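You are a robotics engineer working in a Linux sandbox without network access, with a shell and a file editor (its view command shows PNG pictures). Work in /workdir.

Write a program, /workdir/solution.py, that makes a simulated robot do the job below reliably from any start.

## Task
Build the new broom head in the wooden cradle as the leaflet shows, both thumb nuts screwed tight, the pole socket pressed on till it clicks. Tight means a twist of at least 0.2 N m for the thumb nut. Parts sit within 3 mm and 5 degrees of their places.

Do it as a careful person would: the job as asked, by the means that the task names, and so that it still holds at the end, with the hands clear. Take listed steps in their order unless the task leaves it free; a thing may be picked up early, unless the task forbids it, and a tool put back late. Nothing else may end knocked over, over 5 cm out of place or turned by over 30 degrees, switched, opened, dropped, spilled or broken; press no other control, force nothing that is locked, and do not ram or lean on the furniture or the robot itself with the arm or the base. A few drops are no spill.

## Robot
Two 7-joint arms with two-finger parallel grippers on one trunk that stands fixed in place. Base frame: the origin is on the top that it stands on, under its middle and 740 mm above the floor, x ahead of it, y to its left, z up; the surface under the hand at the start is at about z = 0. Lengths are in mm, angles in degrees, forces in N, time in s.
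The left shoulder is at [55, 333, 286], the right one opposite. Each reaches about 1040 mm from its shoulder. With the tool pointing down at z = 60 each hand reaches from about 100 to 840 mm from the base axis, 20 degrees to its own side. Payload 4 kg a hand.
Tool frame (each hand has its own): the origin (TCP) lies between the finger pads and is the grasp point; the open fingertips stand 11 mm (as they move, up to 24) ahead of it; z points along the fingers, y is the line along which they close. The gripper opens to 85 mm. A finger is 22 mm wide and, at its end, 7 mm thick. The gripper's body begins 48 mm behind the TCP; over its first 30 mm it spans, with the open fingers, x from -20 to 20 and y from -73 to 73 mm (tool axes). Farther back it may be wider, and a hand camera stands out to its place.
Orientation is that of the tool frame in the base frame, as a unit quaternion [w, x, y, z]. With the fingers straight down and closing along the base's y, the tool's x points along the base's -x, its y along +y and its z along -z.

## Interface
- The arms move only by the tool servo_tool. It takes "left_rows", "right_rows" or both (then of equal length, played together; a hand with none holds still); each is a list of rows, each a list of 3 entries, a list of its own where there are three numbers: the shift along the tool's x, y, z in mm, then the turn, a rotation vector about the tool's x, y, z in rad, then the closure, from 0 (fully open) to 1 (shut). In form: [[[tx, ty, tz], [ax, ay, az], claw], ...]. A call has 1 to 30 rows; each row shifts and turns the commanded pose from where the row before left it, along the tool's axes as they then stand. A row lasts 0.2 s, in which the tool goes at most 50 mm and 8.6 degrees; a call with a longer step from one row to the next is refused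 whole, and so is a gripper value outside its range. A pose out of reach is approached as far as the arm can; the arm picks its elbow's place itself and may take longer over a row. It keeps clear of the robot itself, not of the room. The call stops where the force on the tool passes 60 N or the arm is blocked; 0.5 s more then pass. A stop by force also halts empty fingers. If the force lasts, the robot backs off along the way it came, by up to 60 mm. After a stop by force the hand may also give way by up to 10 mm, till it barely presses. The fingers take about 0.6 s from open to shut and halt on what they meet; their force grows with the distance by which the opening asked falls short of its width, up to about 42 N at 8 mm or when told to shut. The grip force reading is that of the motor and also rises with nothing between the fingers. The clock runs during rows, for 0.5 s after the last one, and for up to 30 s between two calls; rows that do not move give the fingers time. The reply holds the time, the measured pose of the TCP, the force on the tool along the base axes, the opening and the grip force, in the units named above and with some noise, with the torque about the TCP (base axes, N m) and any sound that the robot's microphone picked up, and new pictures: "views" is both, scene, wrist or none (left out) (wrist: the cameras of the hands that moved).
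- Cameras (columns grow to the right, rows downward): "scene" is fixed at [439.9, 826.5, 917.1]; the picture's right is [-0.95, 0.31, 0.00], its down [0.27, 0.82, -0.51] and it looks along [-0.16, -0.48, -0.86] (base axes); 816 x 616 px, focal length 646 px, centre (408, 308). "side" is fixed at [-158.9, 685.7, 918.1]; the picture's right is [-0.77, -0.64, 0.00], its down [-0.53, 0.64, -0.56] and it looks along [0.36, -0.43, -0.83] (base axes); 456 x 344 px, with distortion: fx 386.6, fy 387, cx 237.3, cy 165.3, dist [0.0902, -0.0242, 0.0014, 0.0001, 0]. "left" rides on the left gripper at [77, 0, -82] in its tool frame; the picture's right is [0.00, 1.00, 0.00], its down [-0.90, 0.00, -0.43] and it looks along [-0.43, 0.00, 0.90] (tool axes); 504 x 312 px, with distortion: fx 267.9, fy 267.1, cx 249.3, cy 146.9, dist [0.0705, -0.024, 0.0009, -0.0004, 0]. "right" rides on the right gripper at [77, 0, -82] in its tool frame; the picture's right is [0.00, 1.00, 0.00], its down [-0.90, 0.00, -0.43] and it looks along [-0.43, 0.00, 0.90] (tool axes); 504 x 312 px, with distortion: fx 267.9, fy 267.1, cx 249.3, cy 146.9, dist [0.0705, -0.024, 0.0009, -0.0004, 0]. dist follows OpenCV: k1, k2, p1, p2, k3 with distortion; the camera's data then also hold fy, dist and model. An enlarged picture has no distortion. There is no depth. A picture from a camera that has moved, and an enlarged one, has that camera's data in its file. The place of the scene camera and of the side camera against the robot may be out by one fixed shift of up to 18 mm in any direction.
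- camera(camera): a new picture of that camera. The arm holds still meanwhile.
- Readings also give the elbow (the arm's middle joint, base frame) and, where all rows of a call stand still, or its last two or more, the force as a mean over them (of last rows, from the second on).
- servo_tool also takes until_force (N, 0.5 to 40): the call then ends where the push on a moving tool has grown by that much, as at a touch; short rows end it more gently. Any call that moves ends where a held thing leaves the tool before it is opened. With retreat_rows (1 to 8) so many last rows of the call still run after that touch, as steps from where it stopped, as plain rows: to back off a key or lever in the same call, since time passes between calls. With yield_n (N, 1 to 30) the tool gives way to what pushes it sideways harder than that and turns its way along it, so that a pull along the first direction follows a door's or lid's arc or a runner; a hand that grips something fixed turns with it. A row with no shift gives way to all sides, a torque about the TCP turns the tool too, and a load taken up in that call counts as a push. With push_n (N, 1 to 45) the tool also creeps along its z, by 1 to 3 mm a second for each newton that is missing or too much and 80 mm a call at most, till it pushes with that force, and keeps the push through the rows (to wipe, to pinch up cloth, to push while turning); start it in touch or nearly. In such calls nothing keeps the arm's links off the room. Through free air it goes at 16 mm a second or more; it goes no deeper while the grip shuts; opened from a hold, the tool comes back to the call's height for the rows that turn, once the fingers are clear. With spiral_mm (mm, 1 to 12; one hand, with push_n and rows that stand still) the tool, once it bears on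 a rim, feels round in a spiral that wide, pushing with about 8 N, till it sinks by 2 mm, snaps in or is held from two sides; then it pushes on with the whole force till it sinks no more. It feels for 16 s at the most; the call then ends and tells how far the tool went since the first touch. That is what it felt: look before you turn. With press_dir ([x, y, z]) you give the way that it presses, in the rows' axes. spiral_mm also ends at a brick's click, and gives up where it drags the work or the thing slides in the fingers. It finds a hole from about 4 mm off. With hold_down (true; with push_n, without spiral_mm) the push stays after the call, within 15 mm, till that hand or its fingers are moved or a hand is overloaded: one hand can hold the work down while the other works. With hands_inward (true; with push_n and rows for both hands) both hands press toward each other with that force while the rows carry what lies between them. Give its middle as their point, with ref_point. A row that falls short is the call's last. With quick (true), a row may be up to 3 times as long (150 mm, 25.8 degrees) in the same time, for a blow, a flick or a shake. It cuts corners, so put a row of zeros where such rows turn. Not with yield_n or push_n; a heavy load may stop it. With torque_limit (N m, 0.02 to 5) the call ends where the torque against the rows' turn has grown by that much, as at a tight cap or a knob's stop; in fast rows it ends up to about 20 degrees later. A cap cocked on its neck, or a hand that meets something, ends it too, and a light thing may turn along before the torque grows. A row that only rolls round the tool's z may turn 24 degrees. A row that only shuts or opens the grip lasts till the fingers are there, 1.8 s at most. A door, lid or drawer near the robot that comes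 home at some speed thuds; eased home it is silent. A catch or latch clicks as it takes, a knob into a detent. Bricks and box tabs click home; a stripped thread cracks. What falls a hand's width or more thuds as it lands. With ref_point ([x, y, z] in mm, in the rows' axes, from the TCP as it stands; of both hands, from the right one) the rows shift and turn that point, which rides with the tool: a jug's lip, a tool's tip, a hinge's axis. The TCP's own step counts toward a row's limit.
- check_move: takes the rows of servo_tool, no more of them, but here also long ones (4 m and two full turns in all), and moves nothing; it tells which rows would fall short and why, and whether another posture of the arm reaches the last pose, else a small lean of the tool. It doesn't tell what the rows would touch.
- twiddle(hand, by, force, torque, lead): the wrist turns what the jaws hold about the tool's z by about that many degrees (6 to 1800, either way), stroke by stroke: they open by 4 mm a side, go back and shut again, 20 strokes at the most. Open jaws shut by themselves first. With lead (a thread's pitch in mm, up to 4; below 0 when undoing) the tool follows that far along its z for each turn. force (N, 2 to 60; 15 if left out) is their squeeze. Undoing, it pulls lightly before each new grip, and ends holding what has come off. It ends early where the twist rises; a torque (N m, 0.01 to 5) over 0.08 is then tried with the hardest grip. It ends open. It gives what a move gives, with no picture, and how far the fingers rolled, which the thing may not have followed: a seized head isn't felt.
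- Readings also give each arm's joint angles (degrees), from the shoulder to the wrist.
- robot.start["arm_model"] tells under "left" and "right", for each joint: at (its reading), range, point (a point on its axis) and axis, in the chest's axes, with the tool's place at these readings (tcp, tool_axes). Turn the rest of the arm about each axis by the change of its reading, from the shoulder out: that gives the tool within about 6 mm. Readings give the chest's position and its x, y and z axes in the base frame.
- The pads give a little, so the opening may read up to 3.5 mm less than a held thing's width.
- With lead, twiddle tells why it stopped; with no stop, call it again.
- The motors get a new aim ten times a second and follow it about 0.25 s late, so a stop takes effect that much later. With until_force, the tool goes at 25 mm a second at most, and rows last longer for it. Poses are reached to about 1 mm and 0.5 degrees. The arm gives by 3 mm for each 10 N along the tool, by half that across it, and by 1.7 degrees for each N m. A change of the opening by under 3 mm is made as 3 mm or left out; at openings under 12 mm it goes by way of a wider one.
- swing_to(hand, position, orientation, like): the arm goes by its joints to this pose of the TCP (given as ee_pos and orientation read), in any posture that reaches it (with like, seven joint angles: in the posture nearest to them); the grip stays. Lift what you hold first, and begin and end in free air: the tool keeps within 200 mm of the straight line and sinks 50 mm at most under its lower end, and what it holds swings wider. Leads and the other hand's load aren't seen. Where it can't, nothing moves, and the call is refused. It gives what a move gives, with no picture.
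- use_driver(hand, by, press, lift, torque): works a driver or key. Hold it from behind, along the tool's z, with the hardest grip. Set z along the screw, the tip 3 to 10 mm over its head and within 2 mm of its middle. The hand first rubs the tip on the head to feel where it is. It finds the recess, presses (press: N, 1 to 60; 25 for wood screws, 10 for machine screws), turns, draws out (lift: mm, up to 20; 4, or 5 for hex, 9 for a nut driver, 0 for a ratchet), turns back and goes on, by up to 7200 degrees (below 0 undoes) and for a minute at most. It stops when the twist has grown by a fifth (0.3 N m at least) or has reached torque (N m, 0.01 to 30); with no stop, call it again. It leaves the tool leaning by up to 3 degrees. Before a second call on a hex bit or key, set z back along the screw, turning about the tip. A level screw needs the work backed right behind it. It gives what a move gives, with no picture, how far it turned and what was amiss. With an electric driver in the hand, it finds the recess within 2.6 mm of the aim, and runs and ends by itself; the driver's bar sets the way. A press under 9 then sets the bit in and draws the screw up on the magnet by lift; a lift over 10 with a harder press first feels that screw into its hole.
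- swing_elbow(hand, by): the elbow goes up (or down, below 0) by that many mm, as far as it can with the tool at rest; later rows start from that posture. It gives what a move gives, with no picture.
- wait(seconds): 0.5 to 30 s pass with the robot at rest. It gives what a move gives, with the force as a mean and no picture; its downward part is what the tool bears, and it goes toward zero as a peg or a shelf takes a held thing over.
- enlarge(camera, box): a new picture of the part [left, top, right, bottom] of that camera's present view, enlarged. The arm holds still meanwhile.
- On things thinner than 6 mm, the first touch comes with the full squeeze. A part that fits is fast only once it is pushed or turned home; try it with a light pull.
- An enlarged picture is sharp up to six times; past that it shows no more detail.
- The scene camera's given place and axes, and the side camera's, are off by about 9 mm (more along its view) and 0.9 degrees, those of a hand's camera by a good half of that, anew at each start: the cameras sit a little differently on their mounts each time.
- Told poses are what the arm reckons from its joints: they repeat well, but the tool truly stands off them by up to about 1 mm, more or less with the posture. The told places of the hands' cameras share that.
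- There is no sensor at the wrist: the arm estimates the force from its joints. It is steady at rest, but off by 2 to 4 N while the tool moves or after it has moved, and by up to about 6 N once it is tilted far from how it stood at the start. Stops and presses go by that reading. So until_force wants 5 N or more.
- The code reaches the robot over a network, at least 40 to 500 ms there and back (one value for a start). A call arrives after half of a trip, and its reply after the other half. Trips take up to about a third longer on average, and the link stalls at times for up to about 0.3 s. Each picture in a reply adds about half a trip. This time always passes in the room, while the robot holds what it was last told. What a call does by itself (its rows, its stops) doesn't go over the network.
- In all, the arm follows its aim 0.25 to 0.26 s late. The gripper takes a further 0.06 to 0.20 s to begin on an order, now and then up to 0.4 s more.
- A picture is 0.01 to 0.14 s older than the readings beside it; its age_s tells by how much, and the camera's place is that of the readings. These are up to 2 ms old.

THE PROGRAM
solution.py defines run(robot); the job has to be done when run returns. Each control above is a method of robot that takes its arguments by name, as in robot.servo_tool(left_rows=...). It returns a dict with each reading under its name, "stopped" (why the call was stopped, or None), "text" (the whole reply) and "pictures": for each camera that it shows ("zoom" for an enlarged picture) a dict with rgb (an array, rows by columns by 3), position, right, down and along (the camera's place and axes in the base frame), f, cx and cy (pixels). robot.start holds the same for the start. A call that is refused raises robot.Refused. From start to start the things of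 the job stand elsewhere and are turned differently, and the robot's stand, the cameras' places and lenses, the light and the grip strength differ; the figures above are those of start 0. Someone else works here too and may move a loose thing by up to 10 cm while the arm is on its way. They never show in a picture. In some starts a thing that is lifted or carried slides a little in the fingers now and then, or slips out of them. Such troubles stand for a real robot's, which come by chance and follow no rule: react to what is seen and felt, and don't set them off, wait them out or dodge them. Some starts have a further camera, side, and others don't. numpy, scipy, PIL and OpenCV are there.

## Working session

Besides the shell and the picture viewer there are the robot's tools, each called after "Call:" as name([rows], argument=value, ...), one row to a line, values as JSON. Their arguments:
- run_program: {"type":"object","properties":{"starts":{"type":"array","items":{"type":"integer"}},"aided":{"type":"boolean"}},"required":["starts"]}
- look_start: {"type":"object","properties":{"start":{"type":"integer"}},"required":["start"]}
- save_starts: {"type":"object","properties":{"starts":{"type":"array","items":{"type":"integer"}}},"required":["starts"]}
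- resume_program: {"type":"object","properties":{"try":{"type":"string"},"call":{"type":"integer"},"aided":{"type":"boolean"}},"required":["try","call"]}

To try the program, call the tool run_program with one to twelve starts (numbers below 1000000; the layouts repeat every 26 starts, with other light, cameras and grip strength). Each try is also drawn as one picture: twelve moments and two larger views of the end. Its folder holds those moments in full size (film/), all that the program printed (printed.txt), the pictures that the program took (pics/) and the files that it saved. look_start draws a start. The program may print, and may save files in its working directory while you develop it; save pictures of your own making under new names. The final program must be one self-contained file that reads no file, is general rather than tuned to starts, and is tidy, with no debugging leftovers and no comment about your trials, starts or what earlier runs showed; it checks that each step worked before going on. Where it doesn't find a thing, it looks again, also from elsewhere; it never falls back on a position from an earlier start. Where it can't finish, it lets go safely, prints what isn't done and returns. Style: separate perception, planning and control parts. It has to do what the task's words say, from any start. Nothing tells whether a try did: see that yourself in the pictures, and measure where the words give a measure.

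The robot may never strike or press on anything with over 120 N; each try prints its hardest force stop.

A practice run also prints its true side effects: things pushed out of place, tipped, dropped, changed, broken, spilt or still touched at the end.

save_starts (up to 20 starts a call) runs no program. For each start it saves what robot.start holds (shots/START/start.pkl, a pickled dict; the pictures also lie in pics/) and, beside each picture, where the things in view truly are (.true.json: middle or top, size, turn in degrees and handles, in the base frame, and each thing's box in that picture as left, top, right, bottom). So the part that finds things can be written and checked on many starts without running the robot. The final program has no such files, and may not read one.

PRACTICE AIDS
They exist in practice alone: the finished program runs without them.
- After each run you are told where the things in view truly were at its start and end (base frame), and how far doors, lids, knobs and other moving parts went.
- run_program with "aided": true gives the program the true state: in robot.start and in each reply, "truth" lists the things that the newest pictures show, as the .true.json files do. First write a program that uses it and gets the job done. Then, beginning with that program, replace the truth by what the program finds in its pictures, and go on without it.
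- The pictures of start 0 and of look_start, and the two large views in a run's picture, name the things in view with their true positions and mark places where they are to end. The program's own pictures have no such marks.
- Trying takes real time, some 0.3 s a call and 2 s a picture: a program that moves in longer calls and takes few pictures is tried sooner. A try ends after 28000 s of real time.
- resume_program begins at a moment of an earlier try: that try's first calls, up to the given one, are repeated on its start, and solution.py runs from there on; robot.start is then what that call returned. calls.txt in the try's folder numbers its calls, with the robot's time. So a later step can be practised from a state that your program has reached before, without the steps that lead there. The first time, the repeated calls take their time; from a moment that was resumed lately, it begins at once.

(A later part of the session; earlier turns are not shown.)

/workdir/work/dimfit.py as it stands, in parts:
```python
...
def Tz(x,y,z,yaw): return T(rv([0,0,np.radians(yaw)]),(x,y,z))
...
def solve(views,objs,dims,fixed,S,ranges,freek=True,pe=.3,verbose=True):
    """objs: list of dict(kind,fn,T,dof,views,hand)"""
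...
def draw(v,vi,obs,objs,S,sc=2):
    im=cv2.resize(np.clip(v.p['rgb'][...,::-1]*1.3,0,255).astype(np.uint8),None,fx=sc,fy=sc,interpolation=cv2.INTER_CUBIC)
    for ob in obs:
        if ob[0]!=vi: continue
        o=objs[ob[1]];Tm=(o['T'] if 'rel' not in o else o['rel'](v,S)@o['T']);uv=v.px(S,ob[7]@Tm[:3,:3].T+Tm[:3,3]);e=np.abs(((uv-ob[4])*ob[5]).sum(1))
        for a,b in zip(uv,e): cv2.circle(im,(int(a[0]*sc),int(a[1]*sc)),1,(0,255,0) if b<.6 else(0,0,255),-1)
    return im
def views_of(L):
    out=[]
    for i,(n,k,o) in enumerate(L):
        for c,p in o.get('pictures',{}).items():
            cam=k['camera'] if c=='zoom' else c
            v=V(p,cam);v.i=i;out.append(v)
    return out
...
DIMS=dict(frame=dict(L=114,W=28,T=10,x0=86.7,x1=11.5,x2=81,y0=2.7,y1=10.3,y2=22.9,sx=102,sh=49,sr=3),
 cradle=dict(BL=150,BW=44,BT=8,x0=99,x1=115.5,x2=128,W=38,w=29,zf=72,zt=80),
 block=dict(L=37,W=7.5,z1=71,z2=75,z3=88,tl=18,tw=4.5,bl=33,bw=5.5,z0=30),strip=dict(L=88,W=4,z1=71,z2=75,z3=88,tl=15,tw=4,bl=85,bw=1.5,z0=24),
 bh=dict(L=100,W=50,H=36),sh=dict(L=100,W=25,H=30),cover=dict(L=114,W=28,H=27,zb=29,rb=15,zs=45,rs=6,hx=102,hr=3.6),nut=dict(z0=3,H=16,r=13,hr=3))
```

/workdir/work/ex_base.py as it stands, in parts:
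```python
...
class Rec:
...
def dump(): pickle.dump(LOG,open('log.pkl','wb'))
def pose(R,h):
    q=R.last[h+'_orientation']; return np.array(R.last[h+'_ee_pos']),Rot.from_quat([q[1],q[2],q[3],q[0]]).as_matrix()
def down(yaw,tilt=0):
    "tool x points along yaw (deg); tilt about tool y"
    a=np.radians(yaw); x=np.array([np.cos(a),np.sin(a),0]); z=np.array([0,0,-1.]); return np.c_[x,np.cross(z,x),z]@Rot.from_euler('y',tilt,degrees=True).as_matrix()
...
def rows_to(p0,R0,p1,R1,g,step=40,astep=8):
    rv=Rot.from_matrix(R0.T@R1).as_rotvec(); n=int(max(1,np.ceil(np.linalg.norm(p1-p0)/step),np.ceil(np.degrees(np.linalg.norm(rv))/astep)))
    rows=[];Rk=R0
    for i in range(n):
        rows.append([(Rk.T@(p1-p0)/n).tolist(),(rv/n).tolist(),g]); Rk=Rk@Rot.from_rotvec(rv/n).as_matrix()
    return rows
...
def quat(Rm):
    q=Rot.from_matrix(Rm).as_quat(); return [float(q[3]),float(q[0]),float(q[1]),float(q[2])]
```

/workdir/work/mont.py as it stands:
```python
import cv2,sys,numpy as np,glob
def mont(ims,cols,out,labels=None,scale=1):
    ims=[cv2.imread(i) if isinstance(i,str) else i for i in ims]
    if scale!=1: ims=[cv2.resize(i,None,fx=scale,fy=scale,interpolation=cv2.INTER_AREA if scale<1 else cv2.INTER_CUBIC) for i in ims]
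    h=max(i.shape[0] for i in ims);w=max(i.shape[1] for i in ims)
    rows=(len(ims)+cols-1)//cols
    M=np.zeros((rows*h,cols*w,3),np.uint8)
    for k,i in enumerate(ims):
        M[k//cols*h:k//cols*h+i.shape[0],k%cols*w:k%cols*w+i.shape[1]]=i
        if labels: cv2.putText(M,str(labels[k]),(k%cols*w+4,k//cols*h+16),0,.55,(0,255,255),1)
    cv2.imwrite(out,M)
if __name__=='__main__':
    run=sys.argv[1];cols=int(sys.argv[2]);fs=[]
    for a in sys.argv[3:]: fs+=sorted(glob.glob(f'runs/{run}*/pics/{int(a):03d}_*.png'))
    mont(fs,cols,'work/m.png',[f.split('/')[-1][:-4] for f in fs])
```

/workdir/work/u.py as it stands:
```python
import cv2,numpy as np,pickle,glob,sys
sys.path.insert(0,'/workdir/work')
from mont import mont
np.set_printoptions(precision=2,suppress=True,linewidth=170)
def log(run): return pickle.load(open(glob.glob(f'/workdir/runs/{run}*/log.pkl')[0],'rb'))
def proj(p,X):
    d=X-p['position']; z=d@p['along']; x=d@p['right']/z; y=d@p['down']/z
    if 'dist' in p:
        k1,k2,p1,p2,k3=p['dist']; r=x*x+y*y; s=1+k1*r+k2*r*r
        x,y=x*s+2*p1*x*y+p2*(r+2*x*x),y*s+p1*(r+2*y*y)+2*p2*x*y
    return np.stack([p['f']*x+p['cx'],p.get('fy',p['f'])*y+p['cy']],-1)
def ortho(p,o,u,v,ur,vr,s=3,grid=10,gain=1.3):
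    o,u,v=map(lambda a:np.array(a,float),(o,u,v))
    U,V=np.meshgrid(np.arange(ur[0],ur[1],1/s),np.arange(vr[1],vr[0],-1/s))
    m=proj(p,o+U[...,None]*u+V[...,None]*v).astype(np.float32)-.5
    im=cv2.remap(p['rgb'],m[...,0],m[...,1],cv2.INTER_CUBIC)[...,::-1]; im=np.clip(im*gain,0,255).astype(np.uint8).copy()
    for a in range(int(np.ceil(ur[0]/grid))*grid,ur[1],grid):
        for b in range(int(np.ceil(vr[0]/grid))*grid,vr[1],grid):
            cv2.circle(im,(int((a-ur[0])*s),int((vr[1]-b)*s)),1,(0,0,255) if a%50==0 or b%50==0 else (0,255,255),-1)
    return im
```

```bash
cd /workdir; cat runs/004*/printed.txt | sed 's/, / /g; s/None//' | awk '{print}' | cut -c1-150
```

```text
right t 2.5 at [ 368.4 -149.   329.7] err [ 0.4  1.  -0.3] [0.   0.11 0.  ] F [-0.5 0.3 0.7] w 85.3 0.1  [34.3 6.8 4.7 95.0 -0.6 78.3 150.5]
swing 5.8 [319.9 329.7 200.4] [0.001 0.707 0.707 0.0] [1.8 -0.6 -0.2] [-9.1 2.2 -9.0 126.5 0.3 51.3 -90.1] 
zero 6.5 [319.8 329.9 199.9] [0.001 0.707 0.707 0.001] [2.3 -1.5 0.7] [-9.0 2.2 -9.0 126.6 0.4 51.2 -90.2] 
zero 7.3 [319.8 330.0 199.9] [0.001 0.707 0.707 0.001] [2.2 -1.5 0.7] [-9.0 2.2 -9.0 126.6 0.4 51.2 -90.2] 
zero 8.1 [319.8 330.0 199.9] [0.001 0.707 0.707 0.001] [2.2 -1.5 0.7] [-9.0 2.2 -9.0 126.6 0.4 51.2 -90.2] 
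wait 10.6 [319.8 330.0 199.9] [0.001 0.707 0.707 0.001] [2.3 -1.5 0.8] [-9.0 2.2 -9.0 126.6 0.4 51.2 -90.2] 
ax0 0.3 11.4 [319.8 330.0 199.9] [0.001 0.707 0.707 0.001] [2.3 -1.4 0.8] [-9.0 2.2 -9.0 126.6 0.4 51.2 -90.2] 
ax0 0.3 12.1 [320.3 331.2 200.1] [0.001 0.707 0.707 0.001] [1.3 -2.0 -0.8] [-9.2 2.3 -8.9 126.5 0.4 51.2 -90.0] 
ax0 0.3 12.9 [320.3 331.2 200.0] [0.001 0.707 0.707 0.001] [1.3 -2.1 -0.9] [-9.2 2.3 -8.9 126.5 0.4 51.2 -90.0] 
ax0 0.3 13.7 [320.3 331.2 200.0] [0.001 0.707 0.707 0.001] [1.3 -2.1 -0.8] [-9.2 2.3 -8.9 126.5 0.4 51.2 -90.0] 
ax0 -0.3 14.4 [320.3 331.2 200.0] [0.001 0.707 0.707 0.001] [1.3 -2.1 -0.7] [-9.2 2.3 -8.9 126.5 0.4 51.2 -90.0] 
ax0 -0.3 15.2 [320.3 331.2 200.0] [0.001 0.707 0.707 0.001] [1.3 -2.1 -0.8] [-9.2 2.3 -8.9 126.5 0.4 51.2 -90.0] 
ax0 -0.3 15.9 [319.9 329.9 200.0] [0.001 0.707 0.707 0.001] [1.8 -0.8 -0.6] [-9.0 2.2 -9.0 126.6 0.4 51.2 -90.3] 
ax0 -0.3 16.7 [319.9 330.0 200.1] [0.001 0.707 0.707 0.001] [1.8 -0.8 -0.7] [-9.0 2.2 -9.0 126.6 0.4 51.2 -90.2] 
ax0 -0.3 17.4 [319.9 330.0 200.1] [0.001 0.707 0.707 0.001] [1.9 -0.8 -0.6] [-9.0 2.2 -9.0 126.6 0.4 51.2 -90.2] 
ax0 -0.3 18.2 [319.9 330.0 200.1] [0.001 0.707 0.707 0.001] [1.8 -0.8 -0.6] [-9.0 2.2 -9.0 126.6 0.4 51.2 -90.2] 
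ax1 0.3 19.0 [319.9 330.0 200.1] [0.001 0.707 0.707 0.001] [1.8 -0.8 -0.6] [-9.0 2.2 -9.0 126.6 0.4 51.2 -90.2] 
ax1 0.3 19.7 [321.0 329.6 199.9] [0.001 0.707 0.707 0.001] [1.5 -0.7 -1.0] [-9.0 2.4 -9.0 126.4 0.4 51.2 -90.4] 
ax1 0.3 20.5 [320.9 329.7 199.8] [0.001 0.707 0.707 0.001] [1.6 -0.7 -1.0] [-9.0 2.4 -9.0 126.4 0.4 51.2 -90.3] 
ax1 0.3 21.2 [321.0 329.7 199.9] [0.001 0.707 0.707 0.001] [1.6 -0.7 -1.0] [-9.0 2.4 -9.0 126.4 0.4 51.2 -90.3] 
ax1 -0.3 22.0 [321.0 329.7 199.9] [0.001 0.707 0.707 0.001] [1.6 -0.8 -1.0] [-9.0 2.4 -9.0 126.4 0.4 51.2 -90.3] 
ax1 -0.3 22.8 [320.9 329.6 199.9] [0.001 0.707 0.707 0.001] [1.5 -0.7 -1.1] [-9.0 2.4 -9.0 126.4 0.4 51.2 -90.3] 
ax1 -0.3 23.5 [321.0 329.7 199.9] [0.001 0.707 0.707 0.001] [1.5 -0.7 -1.1] [-9.0 2.4 -9.0 126.4 0.4 51.2 -90.3] 
ax1 -0.3 24.3 [319.9 329.3 199.8] [0.001 0.707 0.707 0.001] [1.9 -1.0 -0.9] [-8.9 2.2 -9.1 126.6 0.4 51.1 -90.4] 
ax1 -0.3 25.0 [320.0 329.5 199.7] [0.001 0.707 0.707 0.001] [1.7 -1.1 -0.9] [-9.0 2.3 -9.0 126.5 0.4 51.1 -90.4] 
ax1 -0.3 25.8 [319.2 329.6 199.9] [0.001 0.707 0.707 0.001] [2.1 -1.4 -0.5] [-9.0 2.2 -9.0 126.7 0.4 51.1 -90.3] 
ax2 0.3 26.5 [319.3 329.5 200.0] [0.001 0.707 0.707 0.001] [2.1 -1.4 -0.5] [-9.0 2.2 -9.0 126.7 0.4 51.1 -90.3] 
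ax2 0.3 27.3 [319.3 329.5 200.0] [0.001 0.707 0.707 0.001] [2.2 -1.4 -0.5] [-9.0 2.2 -9.0 126.7 0.4 51.1 -90.3] 
ax2 0.3 28.1 [319.2 329.6 198.7] [0.001 0.707 0.707 0.001] [1.3 -0.9 0.1] [-9.0 2.3 -9.0 126.8 0.4 50.8 -90.3] 
ax2 0.3 28.8 [319.2 329.6 198.8] [0.001 0.707 0.707 0.001] [1.3 -0.8 0.1] [-9.0 2.3 -9.0 126.8 0.4 50.9 -90.3] 
ax2 -0.3 29.6 [319.2 329.6 198.8] [0.001 0.707 0.707 0.001] [1.4 -0.8 0.1] [-9.0 2.3 -9.0 126.8 0.4 50.9 -90.3] 
ax2 -0.3 30.3 [319.0 329.7 199.9] [0.001 0.707 0.707 0.001] [2.2 -1.4 -0.1] [-9.0 2.2 -9.0 126.7 0.4 51.1 -90.3] 
ax2 -0.3 31.1 [319.1 329.7 199.8] [0.001 0.707 0.707 0.001] [2.3 -1.4 -0.2] [-9.0 2.2 -9.0 126.7 0.4 51.1 -90.3] 
ax2 -0.3 31.8 [319.0 329.7 199.8] [0.001 0.707 0.707 0.001] [2.3 -1.4 -0.1] [-9.0 2.2 -9.0 126.7 0.4 51.1 -90.3] 
ax2 -0.3 32.6 [319.0 329.7 199.8] [0.001 0.707 0.707 0.001] [2.3 -1.4 -0.2] [-9.0 2.2 -9.0 126.7 0.4 51.1 -90.3] 
ax2 -0.3 33.4 [319.2 329.9 200.6] [0.001 0.707 0.707 0.001] [2.3 -0.7 -0.7] [-9.0 2.0 -9.0 126.6 0.4 51.3 -90.2] 
rz 0.003 34.1 [319.1 329.9 200.5] [0.001 0.707 0.707 0.001] [2.3 -0.6 -0.7] [-9.0 2.1 -9.0 126.6 0.4 51.3 -90.2] 
rz 0.003 34.9 [319.1 329.9 200.4] [0.001 0.71 0.704 0.001] [2.0 -0.3 -1.2] [-9.0 2.1 -9.0 126.6 0.4 51.3 -89.7] 
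rz 0.003 35.8 [319.1 329.9 200.4] [0.001 0.71 0.704 0.001] [2.0 -0.3 -1.3] [-9.0 2.1 -9.0 126.6 0.4 51.3 -89.7] 
rz -0.003 36.5 [319.1 329.9 200.4] [0.001 0.71 0.704 0.001] [2.0 -0.2 -1.3] [-9.0 2.1 -9.0 126.6 0.4 51.3 -89.7] 
rz -0.003 37.3 [319.1 329.9 200.4] [0.001 0.71 0.704 0.001] [2.0 -0.2 -1.3] [-9.0 2.1 -9.0 126.6 0.4 51.3 -89.7] 
rz -0.003 38.1 [319.1 329.9 200.4] [0.001 0.707 0.708 0.001] [1.6 -0.7 -1.7] [-9.0 2.1 -9.0 126.6 0.4 51.3 -90.3] 
rz -0.003 38.8 [319.1 329.9 200.4] [0.001 0.707 0.707 0.001] [1.6 -0.8 -1.7] [-9.0 2.1 -9.0 126.6 0.4 51.3 -90.2] 
down30 in 1 39.6 [319.5 328.8 170.7] [0.0 0.707 0.707 0.0] [2.0 -1.5 0.7] [-8.4 5.7 -9.0 130.0 1.2 44.4 -91.4] 
 z 40.5 [319.5 328.9 171.1] [0.001 0.707 0.707 0.001] [1.7 -1.3 0.4] [-8.5 5.6 -9.0 130.0 1.2 44.4 -91.4] 
up30 in 1 41.3 [319.2 329.7 200.8] [0.002 0.707 0.708 0.001] [0.7 -1.5 -1.4] [-8.8 2.0 -8.8 126.6 0.3 51.3 -90.3] 
 z 42.3 [319.2 329.8 200.3] [0.001 0.707 0.707 0.001] [0.7 -1.2 -1.0] [-8.8 2.1 -8.8 126.6 0.4 51.3 -90.2] 
down30 in 3 43.4 [319.2 329.4 170.5] [0.0 0.707 0.707 0.0] [2.2 -1.3 0.8] [-8.3 5.7 -8.8 130.0 1.2 44.4 -91.3] 
 z 44.4 [319.2 329.4 170.8] [0.001 0.707 0.707 0.001] [2.2 -1.3 0.7] [-8.3 5.6 -8.8 130.0 1.2 44.4 -91.3] 
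up30 in 3 45.5 [319.2 329.3 201.0] [0.001 0.707 0.708 0.001] [0.2 0.2 -1.8] [-8.5 2.0 -8.6 126.6 0.3 51.4 -90.4] 
 z 46.5 [319.1 329.1 200.9] [0.001 0.707 0.707 0.001] [0.4 0.3 -1.8] [-8.5 2.0 -8.6 126.6 0.3 51.4 -90.4] 
down30 in 10 49.0 [319.5 329.3 170.2] [0.0 0.707 0.707 0.0] [1.2 -2.0 1.2] [-8.1 5.7 -8.6 130.0 1.2 44.3 -91.3] 
 z 50.0 [319.6 329.3 170.6] [0.001 0.707 0.707 0.001] [1.2 -2.0 1.2] [-8.1 5.6 -8.6 130.0 1.1 44.3 -91.3] 
up30 in 10 52.6 [319.2 329.4 200.5] [0.001 0.707 0.708 0.001] [0.5 -0.4 -0.3] [-8.3 2.1 -8.3 126.6 0.3 51.2 -90.3] 
 z 53.5 [319.2 329.4 200.5] [0.001 0.707 0.707 0.001] [0.6 -0.4 -0.4] [-8.3 2.1 -8.3 126.6 0.3 51.2 -90.3] 
down30 in 20 58.1 [319.7 329.2 170.4] [0.0 0.707 0.707 0.0] [1.9 -0.4 0.3] [-7.9 5.7 -8.3 130.0 1.1 44.3 -91.3] 
 z 59.0 [319.8 329.2 170.6] [0.001 0.707 0.707 0.001] [1.8 -0.5 0.4] [-7.9 5.7 -8.3 130.0 1.1 44.3 -91.3] 
up30 in 20 63.6 [319.4 329.5 200.3] [0.001 0.707 0.707 0.001] [2.0 -1.8 -1.7] [-8.1 2.1 -8.1 126.6 0.3 51.2 -90.3] 
 z 64.6 [319.4 329.5 200.1] [0.001 0.707 0.707 0.001] [2.0 -1.9 -1.7] [-8.1 2.1 -8.1 126.6 0.3 51.2 -90.3] 
68.00186419487
```

```bash
cd /workdir/work
cat > c.py <<'E'
from dimfit import *
L=log('003');allv=views_of(L)
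S,d1,o1=pickle.load(open('fit1.pkl','rb'))
views=[v for v in allv if v.cam=='left' and v.i>42]
dims={k:dict(DIMS[k]) for k in('block','strip','bh','sh')}
objs=[dict(kind='strip',fn=block,T=Tz(418,608,6,-89),dof=[0,1,3,4,5]),dict(kind='sh',fn=holder,T=Tz(417,608,0,-89),dof=[0,1,5]),dict(kind='bh',fn=holder,T=Tz(178,554,0,-108),dof=[0,1,5])]
objs+=[dict(kind='block',fn=block,T=Tz(x-1,y-1,6,-108),dof=[0,1,3,4,5]) for x,y in((168,611),(221,594),(138,516),(191,499))]
views+=[v for v in allv if v.cam=='left' and v.i in(9,18,33,39)]
objs+=o1;dims.update(d1)
fixed={'frame','cradle',('block','z0'),('strip','z0')}
obs=solve(views,objs,dims,fixed,S,[3,3,3,3,3,2,2,2,1.5,1.5],freek=False)
print(S,{k:{n:round(float(x),2) for n,x in d.items()} for k,d in dims.items()})
for o in objs: print(o['kind'],o['T'][:3,3],Rot.from_matrix(o['T'][:3,:3]).as_euler('ZYX',degrees=True))
mont([draw(views[i],i,obs,objs,S,1.5) for i in(1,5,7,9)],2,'m.png')
pickle.dump((S,dims,objs),open('fit2.pkl','wb'))
E
time python3 c.py
```

```text
3 13827 med 0.28 step 1.65
3 13673 med 0.261 step 1.35
3 13664 med 0.241 step 2.5
3 13550 med 0.228 step 2.38
3 13722 med 0.243 step 0.95
2 12915 med 0.209 step 0.51
2 13148 med 0.211 step 0.36
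2 13020 med 0.211 step 0.5
1.5 12873 med 0.201 step 0.5
1.5 12819 med 0.199 step 0.32
{'left': array([-0.06, -3.24,  3.88,  0.01, -0.  , -0.  ]), 'leftk': array([-0., -0.]), 'leftzk': array([0., 0.])} {'block': {'L': 36.89, 'W': 7.5, 'z1': 70.22, 'z2': 70.52, 'z3': 86.9, 'tl': 17.71, 'tw': 4.44, 'bl': 34.08, 'bw': 5.59, 'z0': 30.0}, 'strip': {'L': 86.22, 'W': 4.47, 'z1': 70.41, 'z2': 72.88, 'z3': 87.53, 'tl': 15.56, 'tw': 4.71, 'bl': 84.42, 'bw': 0.93, 'z0': 24.0}, 'bh': {'L': 99.81, 'W': 50.18, 'H': 35.17}, 'sh': {'L': 99.88, 'W': 24.95, 'H': 29.06}, 'frame': {'L': 114.0, 'W': 28.0, 'T': 11.57, 'x0': 86.63, 'x1': 11.4, 'x2': 80.69, 'y0': 2.71, 'y1': 10.19, 'y2': 22.8, 'sx': 102.19, 'sh': 50.68, 'sr': 2.93}, 'cradle': {'BL': 150.6, 'BW': 45.2, 'BT': 7.47, 'x0': 98.56, 'x1': 115.66, 'x2': 128.21, 'W': 37.96, 'w': 29.53, 'zf': 72.89, 'zt': 81.18}}
strip [411.32 608.13   6.  ] [-89.42   0.06  -5.15]
sh [418.05 608.32   0.  ] [-89.44   0.     0.  ]
bh [179.2  554.62   0.  ] [-107.92    0.      0.  ]
block [166.52 611.18   6.  ] [-107.98    0.09   -0.64]
block [219.22 593.11   6.  ] [-108.11   -0.83   -1.35]
block [138.81 516.85   6.  ] [-107.97    1.55    0.62]
block [189.14 500.21   6.  ] [-107.55    0.79   -1.35]
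frame [405.43 199.1    0.  ] [-87.18   0.     0.  ]
cradle [299.52 308.55   0.  ] [-90.11   0.     0.  ]
real	0m12.032s
user	0m13.372s
sys	0m0.348s
```

View /workdir/work/m.png

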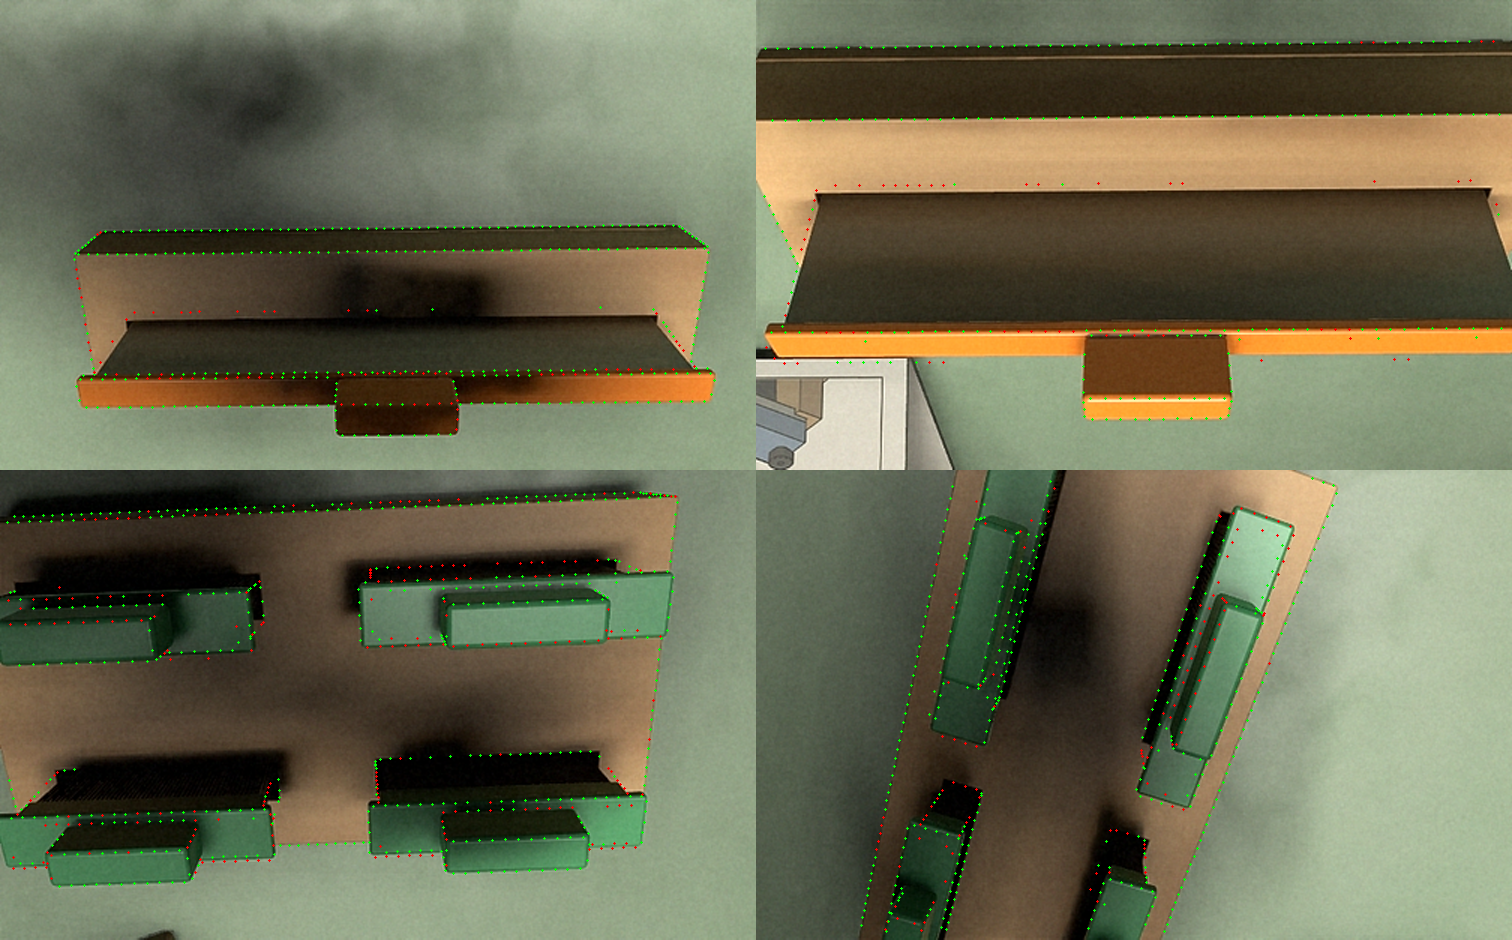

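```bash
cd /workdir; cat >> work/ex_base.py <<'E'
MOUNT_R=np.array([[0,1,0],[-.9026,0,-.4305],[-.4305,0,.9026]]).T; MOUNT_T=np.array([77,0,-82.])
class Arm:
    def __init__(s,R,h): s.R=R;s.h=h;s.g=0;s.sync()
    def sync(s): s.p,s.M=pose(s.R,s.h)
    def say(s,tag,o):
        h=s.h;p1,R1=pose(s.R,h)
        extra=[l for l in o['text'].split('\n') if not l.startswith(('left','right','clock','chest'))]
        print(tag,h,'t',o['clock'],'at',p1,'err',np.round(p1-s.p,1),np.round(np.degrees(Rot.from_matrix(R1@s.M.T).as_rotvec()),1),'F',o[h+'_ft_force'],'w',o[h+'_gripper_width'],o[h+'_grip_force'],o['stopped'] or '',*extra)
    def go(s,p=None,M=None,step=30,astep=8,tag='go',still=0,**k):
        p=s.p if p is None else np.array(p,float);M=s.M if M is None else M
        rows=rows_to(s.p,s.M,p,M,s.g,step,astep)+[[[0,0,0],[0,0,0],s.g]]*still
        for i in range(0,len(rows),30):
            o=s.R.servo_tool(**{s.h+'_rows':rows[i:i+30]},**k)
            if o['stopped']: break
        s.p,s.M=p,M;s.say(tag,o)
        if o['stopped'] or 'push_n' in k: s.sync()
        return o
    def dz(s,d,**k): return s.go(s.p+[0,0,d],**k)
    def grip(s,w,tag='grip'): s.g=float(np.clip(1-w/85,0,1)); return s.go(tag=tag)
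    def swing(s,p,M,like=None):
        k={} if like is None else dict(like=like)
        o=s.R.swing_to(hand=s.h,position=[float(x) for x in p],orientation=quat(M),**k);s.p,s.M=np.array(p,float),M;s.say('swing',o);print('   ',o[s.h+'_joint angles']);return o
    def look(s,eye,at,dn,like=None):
        z=np.array(at,float)-eye;z/=np.linalg.norm(z);x=np.cross(dn,z);x/=np.linalg.norm(x);C=np.c_[x,np.cross(z,x),z];M=C@MOUNT_R.T
        return s.swing(np.array(eye)-M@MOUNT_T,M,like)
    def pic(s,box=None):
        return s.R.camera(camera=s.h) if box is None else s.R.enlarge(camera=s.h,box=box)
E
cat work/ex_base.py > solution.py; cat >> solution.py <<'E'
def truth(R,name):
    return [t for t in R.last.get('truth',[]) if t['name']==name]
def run(robot):
    R=Rec(robot); t=time.time(); L=Arm(R,'left'); Q=Arm(R,'right'); Z=[126,69,378,225]
    C=np.array([299.4,309.2,0]); cy=-90.15; u=np.array([np.cos(np.radians(cy)),np.sin(np.radians(cy)),0]); v=np.array([-u[1],u[0],0]); up=np.array([0,0,1.])
    try:
        Q.go([368,-150,330]); Q.look([330,-40,200],[330,250,200],[0,0,1])
        L.swing([405,199.6,150],down(92.7),[20,20,0,120,0,40,-100]); L.pic(); print(truth(R,'slotted frame'))
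        L.grip(72); L.go([405,199.6,22.5],step=15); L.grip(0); L.pic(); L.dz(130,step=15); L.pic()
        L.go(C+up*125,down(cy+180),step=15); L.pic(); Q.pic(); Q.pic(Z)
        L.go(C+up*90,step=2,until_force=6); L.pic(); Q.pic(Z); L.grip(72); L.dz(100); L.pic()
        # strip
        S=np.array([419.3,608.3,0])
        L.go(L.p+up*40); L.go(S+up*200,down(90.6)); L.pic();print(truth(R,'squeegee strip')); L.grip(30); L.go(S+up*103,step=12); L.pic(); L.grip(0); L.pic(); L.dz(160,step=10); L.pic()
        L.go([330,200,270],down(180),step=20); Q.pic(); Q.pic(Z); L.go(M=down(135)); Q.pic(Z); L.go(M=down(90)); Q.pic(Z); L.pic(Z)
        L.go(C+up*200,down(cy+180),step=15); L.pic(); L.pic(Z); Q.pic(Z)
        L.go(C+up*165,step=2,until_force=6); L.pic(); L.go(C+up*105,step=4,until_force=6); L.pic(); L.grip(25); L.dz(100); L.pic()
        # block
        B=np.array([221,594,0.])
        L.go(B+up*200,down(72)); L.pic();print(truth(R,'bristle block')); L.go(B+up*103,step=12); L.pic(); L.grip(0); L.pic(); L.dz(160,step=10); L.pic()
        L.go([330,400,270],down(120),step=20);L.go([330,200,270],down(180),step=20); Q.pic(); Q.pic(Z); L.go(M=down(135)); Q.pic(Z); L.go(M=down(90)); Q.pic(Z); L.pic(Z)
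        P=C+u*46+v*16.5
        L.go(P+up*200,down(cy+180),step=15); L.pic(); L.pic(Z)
        L.go(P+up*165,step=2,until_force=6); L.pic(); L.go(P+up*105,step=4,until_force=6); L.pic(); L.grip(20); L.dz(100); L.pic(); Q.pic(Z)
        print(time.time()-t)
    finally: dump()
E
```

```text
(no output)
```

Call:
run_program(starts=[0], aided=true)

```text
start 0: the program ran to its end; ended at 100 s after 77 calls; force stops 0; side effects: none; picture: runs/005_start0/film.png
truly, at the start (base frame, mm): slotted frame middle [406.0, 201.0, 25.0], turned -87.0 degrees; bristle block middle [168.0, 611.0, 50.0], turned -108.0 degrees; bristle block middle [221.0, 594.0, 50.0], turned -108.0 degrees; bristle block middle [138.0, 516.0, 50.0], turned -108.0 degrees; bristle block middle [191.0, 499.0, 50.0], turned -108.0 degrees; squeegee strip middle [419.0, 609.0, 50.0], turned -89.0 degrees; head cover middle [173.0, 79.0, 23.0], turned -32.0 degrees; thumb nut middle [522.0, -15.0, 8.0], turned 11.0 degrees; thumb nut middle [451.0, -61.0, 8.0], turned -166.0 degrees; pole socket middle [531.0, 52.0, 15.0], turned -27.0 degrees; bristle holder middle [179.0, 555.0, 18.0], turned -108.0 degrees; strip holder middle [418.0, 609.0, 15.0], turned -89.0 degrees; leaflet middle [619.0, 311.0, 133.0], turned -89.0 degrees; refill carton middle [660.0, -130.0, 60.0], turned -96.0 degrees
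truly, at the end (base frame, mm): slotted frame middle [300.0, 309.0, 99.0], turned -90.0 degrees; bristle block middle [168.0, 611.0, 50.0], turned -108.0 degrees; bristle block middle [317.0, 262.0, 76.0], turned -90.0 degrees; bristle block middle [138.0, 516.0, 50.0], turned -108.0 degrees; bristle block middle [191.0, 499.0, 50.0], turned -108.0 degrees; squeegee strip middle [300.0, 310.0, 64.0], turned -90.0 degrees; head cover middle [173.0, 79.0, 23.0], turned -32.0 degrees; thumb nut middle [522.0, -15.0, 8.0], turned 11.0 degrees; thumb nut middle [451.0, -61.0, 8.0], turned -166.0 degrees; pole socket middle [531.0, 52.0, 15.0], turned -27.0 degrees; leaflet middle [619.0, 311.0, 133.0], turned -89.0 degrees; bristle holder middle [179.0, 555.0, 18.0], turned -108.0 degrees; strip holder middle [419.0, 609.0, 15.0], turned -89.0 degrees; refill carton middle [660.0, -130.0, 60.0], turned -96.0 degrees
99.0, 50.0], 'size': [74.0, 15.0, 88.0], 'yaw': -108.0, 'tilt': 0, 'foot_top_z': [6.0, 94.0]}]
go left t 73.0 at [222.7 593.3 102. ] err [ 1.7 -0.7 -1. ] [-0.2 -0.1 -0.3] F [0.7, -1.6, 0.5] w 24.7 0.1  hardest press of base, trunk or arm so far: 56 N stops so far: 1
grip left t 74.0 at [222.6 593.4 102.3] err [ 1.6 -0.6 -0.7] [-0.2 -0.1 -0.3] F [0.8, -1.7, 0.7] w 9.9 42.2  hardest press of base, trunk or arm so far: 56 N stops so far: 1
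go left t 77.9 at [222.9 594.4 263.1] err [1.9 0.4 0.1] [-0.3 -0.  -0.3] F [-0.3, -0.3, -3.6] w 9.9 42.4  hardest press of base, trunk or arm so far: 56 N stops so far: 1
go left t 81.0 at [330.3 398.8 270. ] err [ 0.3 -1.2  0. ] [-0.1  0.1 -0.3] F [-0.4, -0.1, -1.2] w 9.9 42.0  hardest press of base, trunk or arm so far: 56 N stops so far: 1
go left t 83.5 at [329.5 199.5 269.6] err [-0.5 -0.5 -0.4] [ 0.1 -0.1 -0.3] F [0.1, 0.8, -0.3] w 9.9 42.0  hardest press of base, trunk or arm so far: 56 N stops so far: 1
go left t 85.5 at [329.8 199.3 270. ] err [-0.2 -0.7  0. ] [ 0.2 -0.4 -0.2] F [1.6, -1.0, -0.9] w 9.9 42.1  hardest press of base, trunk or arm so far: 56 N stops so far: 1
go left t 87.3 at [330.  199.6 269.5] err [ 0.  -0.4 -0.5] [ 0.   0.  -0.4] F [1.2, -1.6, -0.2] w 9.9 41.2  hardest press of base, trunk or arm so far: 56 N stops so far: 1
go left t 89.5 at [315.7 262.2 200. ] err [-0.1 -1.   0. ] [-0.1  0.1 -0. ] F [1.7, -2.8, 0.8] w 9.9 41.4  hardest press of base, trunk or arm so far: 56 N stops so far: 1
go left t 93.8 at [315.7 262.1 166. ] err [-0.1 -1.1  1. ] [ 0.   0.2 -0. ] F [0.2, -0.7, 0.7] w 9.9 41.4  hardest press of base, trunk or arm so far: 56 N stops so far: 1
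go left t 96.8 at [316.4 261.9 127.8] err [ 0.6 -1.3 22.8] [-0.1  0.1 -0. ] F [2.4, -2.0, 0.5] w 9.9 41.6 stopped in row 11 (left hand): the force on the tool changed by as much as was asked; the commanded pose now lies on the row's line, as far along as the tool got hardest press of base, trunk or arm so far: 56 N stops so far: 1 stopped in row 11 (left hand): the force on the tool changed by as much as was asked; the commanded pose now lies on the row's line, as far along as the tool got
grip left t 98.0 at [316.4 262.  127.8] err [0.  0.1 0. ] [0. 0. 0.] F [2.3, -2.1, 0.1] w 19.5 0.1  hardest press of base, trunk or arm so far: 56 N stops so far: 1
go left t 99.5 at [316.  262.3 227.6] err [-0.4  0.4 -0.2] [ 0.1 -0.2  0. ] F [1.4, -1.3, -1.3] w 19.5 0.0  hardest press of base, trunk or arm so far: 56 N stops so far: 1
151.75493788719177
```

```bash
cd /workdir; cat runs/005*/printed.txt | sed 's/, / /g' | cut -c1-260; ls runs/005*/pics/*.png | xargs -n1 basename | tr '\n' ' '
```

```text
go right t 2.3 at [ 368.4 -149.7  330.3] err [0.4 0.3 0.3] [0.1 0.  0. ] F [-1.2 1.1 0.8] w 85.3 0.1 
swing right t 10.4 at [326.6  86.5 246.1] err [-3.4 19.3 11.9] [  1.2 -23.6  13.8] F [0.6 2.8 -0.5] w 85.3 0.0 stopped (right hand): the arm was blocked (upper arm on something outside); the commanded pose is now the measured one the right upper arm leant on s
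    [-8.3 35.2 -46.8 129.1 -101.4 33.1 7.1]
swing left t 14.9 at [404.9 199.4 149.9] err [-0.1 -0.2 -0.1] [-0.1  0.1  0.2] F [2.3 0.1 -0.7] w 85.3 0.0  hardest press of base trunk or arm so far: 56 N stops so far: 1
    [26.8 20.1 8.3 114.7 -4.2 45.5 -108.9]
[{'name': 'slotted frame' 'centre': [406.0 201.0 25.0] 'size': [228.0 56.0 49.0] 'yaw': -87.0 'tilt': 0 'foot_top_z': [0.0 49.0]}]
grip left t 16.1 at [405.  199.6 150. ] err [0. 0. 0.] [-0.2  0.1  0.2] F [2.3 0.1 -0.7] w 72.3 0.1  hardest press of base trunk or arm so far: 56 N stops so far: 1
go left t 18.5 at [405.6 199.6  22.4] err [ 0.6  0.  -0.1] [-0.3  0.4  0.2] F [3.3 -0.5 0.6] w 72.0 0.1  hardest press of base trunk or arm so far: 56 N stops so far: 1
grip left t 20.0 at [404.9 199.8  22.3] err [-0.1  0.2 -0.2] [0.1 0.1 0.1] F [1.4 -2.2 -0.9] w 55.9 41.4  hardest press of base trunk or arm so far: 56 N stops so far: 1
go left t 22.4 at [405.4 199.9 151.8] err [ 0.4  0.3 -0.7] [0.2 0.1 0.1] F [1.9 -0.8 -1.0] w 55.9 41.7  hardest press of base trunk or arm so far: 56 N stops so far: 1
go left t 25.3 at [299.4 308.8 124.6] err [ 0.  -0.4 -0.4] [-0.1  0.2  0.1] F [1.6 -1.5 -0.9] w 55.9 42.5  hardest press of base trunk or arm so far: 56 N stops so far: 1
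go left t 29.7 at [300.  309.4  96.2] err [0.6 0.2 6.2] [0.1 0.2 0.3] F [0.9 -1.1 0.7] w 55.9 42.0 stopped in row 18 (left hand): the force on the tool changed by as much as was asked; the commanded pose now lies on the row's line as far along as the tool got 
grip left t 31.0 at [299.2 309.8  96.1] err [-0.8  0.4 -0.1] [-0.1 -0.1 -0.2] F [1.9 -1.4 0.8] w 72.0 0.1  hardest press of base trunk or arm so far: 56 N stops so far: 1
go left t 32.4 at [298.7 309.3 196.1] err [-1.3 -0.1 -0.1] [ 0.1 -0.2 -0.2] F [1.2 -0.3 -2.4] w 72.0 0.1  hardest press of base trunk or arm so far: 56 N stops so far: 1
go left t 33.4 at [298.5 309.6 236.8] err [-1.5  0.2  0.6] [ 0.  -0.3 -0.2] F [0.4 -1.7 -1.3] w 72.0 0.1  hardest press of base trunk or arm so far: 56 N stops so far: 1
go left t 36.2 at [419.8 608.6 199.2] err [ 0.5  0.3 -0.8] [-0.2  0.1 -0.6] F [1.4 -2.1 -0.2] w 72.0 0.3  hardest press of base trunk or arm so far: 56 N stops so far: 1
[{'name': 'squeegee strip' 'centre': [419.0 609.0 50.0] 'size': [176.0 9.0 88.0] 'yaw': -89.0 'tilt': 1 'foot_top_z': [6.0 94.0]}]
grip left t 37.4 at [420.1 607.4 199.1] err [ 0.8 -0.9 -0.9] [ 0.   0.  -0.3] F [1.5 -1.4 -0.5] w 29.9 0.0  hardest press of base trunk or arm so far: 56 N stops so far: 1
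go left t 39.8 at [419.7 607.1 102.6] err [ 0.4 -1.2 -0.4] [-0.2 -0.  -0.3] F [1.1 -1.3 0.0] w 29.9 0.1  hardest press of base trunk or arm so far: 56 N stops so far: 1
grip left t 41.0 at [419.7 606.9 102.9] err [ 0.4 -1.4 -0.1] [ 0.   0.  -0.3] F [1.2 -1.3 -0.1] w 9.1 42.1  hardest press of base trunk or arm so far: 56 N stops so far: 1
go left t 44.9 at [419.7 607.4 263. ] err [ 0.4 -0.9  0. ] [ 0.   0.  -0.3] F [2.0 0.2 -2.5] w 8.8 41.9  hardest press of base trunk or arm so far: 56 N stops so far: 1
go left t 50.9 at [327.9 199.4 269.2] err [-2.1 -0.6 -0.8] [-0.2 -0.2 -0.3] F [1.9 -0.1 -0.6] w 8.8 41.8  hardest press of base trunk or arm so far: 56 N stops so far: 1
go left t 52.9 at [328.3 199.5 268.7] err [-1.7 -0.5 -1.3] [-0.4 -0.3 -0.4] F [1.1 -0.3 -0.8] w 8.8 41.8  hardest press of base trunk or arm so far: 56 N stops so far: 1
go left t 54.7 at [328.  199.3 269.2] err [-2.  -0.7 -0.8] [-0.  -0.2 -0.4] F [1.3 -0.1 -0.8] w 8.8 41.4  hardest press of base trunk or arm so far: 56 N stops so far: 1
go left t 57.3 at [298.6 308.6 198.3] err [-0.8 -0.6 -1.7] [-0.1 -0.2 -0. ] F [1.8 -2.5 -0.3] w 8.8 42.1  hardest press of base trunk or arm so far: 56 N stops so far: 1
go left t 61.7 at [299.  308.5 164.9] err [-0.4 -0.7 -0.1] [-0.  -0.2 -0. ] F [1.5 -1.9 -0.1] w 8.8 41.9  hardest press of base trunk or arm so far: 56 N stops so far: 1
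go left t 65.1 at [298.7 308.8 117.1] err [-0.7 -0.4 12.1] [-0.  -0.2 -0. ] F [1.9 -2.1 0.3] w 8.8 41.4 stopped in row 14 (left hand): the force on the tool changed by as much as was asked; the commanded pose now lies on the row's line as far along as the tool
grip left t 66.4 at [298.8 308.8 117. ] err [ 0.1  0.  -0.1] [0. 0. 0.] F [1.4 -2.1 0.9] w 24.7 0.1  hardest press of base trunk or arm so far: 56 N stops so far: 1
go left t 67.7 at [299.2 308.5 216.9] err [ 0.5 -0.3 -0.2] [-0.  -0.2 -0. ] F [1.3 -0.7 -1.5] w 24.7 0.1  hardest press of base trunk or arm so far: 56 N stops so far: 1
go left t 70.5 at [222.3 594.  199.5] err [ 1.3  0.  -0.5] [-0.2 -0.1 -0.3] F [2.1 -1.6 -0.6] w 24.7 0.2  hardest press of base trunk or arm so far: 56 N stops so far: 1
[{'name': 'bristle block' 'centre': [168.0 611.0 50.0] 'size': [74.0 15.0 88.0] 'yaw': -108.0 'tilt': 0 'foot_top_z': [6.0 94.0]} {'name': 'bristle block' 'centre': [221.0 594.0 50.0] 'size': [74.0 15.0 88.0] 'yaw': -108.0 'tilt': 0 'foot_top_z': [6.0 94.0]} {
go left t 73.0 at [222.7 593.3 102. ] err [ 1.7 -0.7 -1. ] [-0.2 -0.1 -0.3] F [0.7 -1.6 0.5] w 24.7 0.1  hardest press of base trunk or arm so far: 56 N stops so far: 1
grip left t 74.0 at [222.6 593.4 102.3] err [ 1.6 -0.6 -0.7] [-0.2 -0.1 -0.3] F [0.8 -1.7 0.7] w 9.9 42.2  hardest press of base trunk or arm so far: 56 N stops so far: 1
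go left t 77.9 at [222.9 594.4 263.1] err [1.9 0.4 0.1] [-0.3 -0.  -0.3] F [-0.3 -0.3 -3.6] w 9.9 42.4  hardest press of base trunk or arm so far: 56 N stops so far: 1
go left t 81.0 at [330.3 398.8 270. ] err [ 0.3 -1.2  0. ] [-0.1  0.1 -0.3] F [-0.4 -0.1 -1.2] w 9.9 42.0  hardest press of base trunk or arm so far: 56 N stops so far: 1
go left t 83.5 at [329.5 199.5 269.6] err [-0.5 -0.5 -0.4] [ 0.1 -0.1 -0.3] F [0.1 0.8 -0.3] w 9.9 42.0  hardest press of base trunk or arm so far: 56 N stops so far: 1
go left t 85.5 at [329.8 199.3 270. ] err [-0.2 -0.7  0. ] [ 0.2 -0.4 -0.2] F [1.6 -1.0 -0.9] w 9.9 42.1  hardest press of base trunk or arm so far: 56 N stops so far: 1
go left t 87.3 at [330.  199.6 269.5] err [ 0.  -0.4 -0.5] [ 0.   0.  -0.4] F [1.2 -1.6 -0.2] w 9.9 41.2  hardest press of base trunk or arm so far: 56 N stops so far: 1
go left t 89.5 at [315.7 262.2 200. ] err [-0.1 -1.   0. ] [-0.1  0.1 -0. ] F [1.7 -2.8 0.8] w 9.9 41.4  hardest press of base trunk or arm so far: 56 N stops so far: 1
go left t 93.8 at [315.7 262.1 166. ] err [-0.1 -1.1  1. ] [ 0.   0.2 -0. ] F [0.2 -0.7 0.7] w 9.9 41.4  hardest press of base trunk or arm so far: 56 N stops so far: 1
go left t 96.8 at [316.4 261.9 127.8] err [ 0.6 -1.3 22.8] [-0.1  0.1 -0. ] F [2.4 -2.0 0.5] w 9.9 41.6 stopped in row 11 (left hand): the force on the tool changed by as much as was asked; the commanded pose now lies on the row's line as far along as the tool
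grip left t 98.0 at [316.4 262.  127.8] err [0.  0.1 0. ] [0. 0. 0.] F [2.3 -2.1 0.1] w 19.5 0.1  hardest press of base trunk or arm so far: 56 N stops so far: 1
go left t 99.5 at [316.  262.3 227.6] err [-0.4  0.4 -0.2] [ 0.1 -0.2  0. ] F [1.4 -1.3 -1.3] w 19.5 0.0  hardest press of base trunk or arm so far: 56 N stops so far: 1
151.75493788719177
000_left.png 000_right.png 000_scene.png 000_side.png 005_left.png 010_left.png 013_left.png 015_left.png 016_right.png 017_zoom.png 020_left.png 021_zoom.png 024_left.png 028_left.png 031_left.png 033_left.png 036_left.png 039_right.png 040_zoom.png 042_zoom.png 044_zoom.png 045_zoom.png 048_left.png 049_zoom.png 050_zoom.png 052_left.png 055_left.png 058_left.png 061_left.png 063_left.png 065_left.png 068_left.png 072_right.png 073_zoom.png 075_zoom.png 077_zoom.png 078_zoom.png 081_left.png 082_zoom.png 084_left.png 087_left.png 090_left.png 091_zoom.png 
```

```bash
cd /workdir; sed -n 2p runs/005*/printed.txt; python3 work/mont.py 005 3 13 15 17 39 40 42 45 48 52 73 75 77 78 84 87
```

```text
swing right t 10.4 at [326.6  86.5 246.1] err [-3.4 19.3 11.9] [  1.2 -23.6  13.8] F [0.6, 2.8, -0.5] w 85.3 0.0 stopped (right hand): the arm was blocked (upper arm on something outside); the commanded pose is now the measured one the right upper arm leant on something, up to 57 N hardest press of base, trunk or arm so far: 56 N stops so far: 1 stopped (right hand): the arm was blocked (upper arm on something outside); the commanded pose is now the measured one
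```

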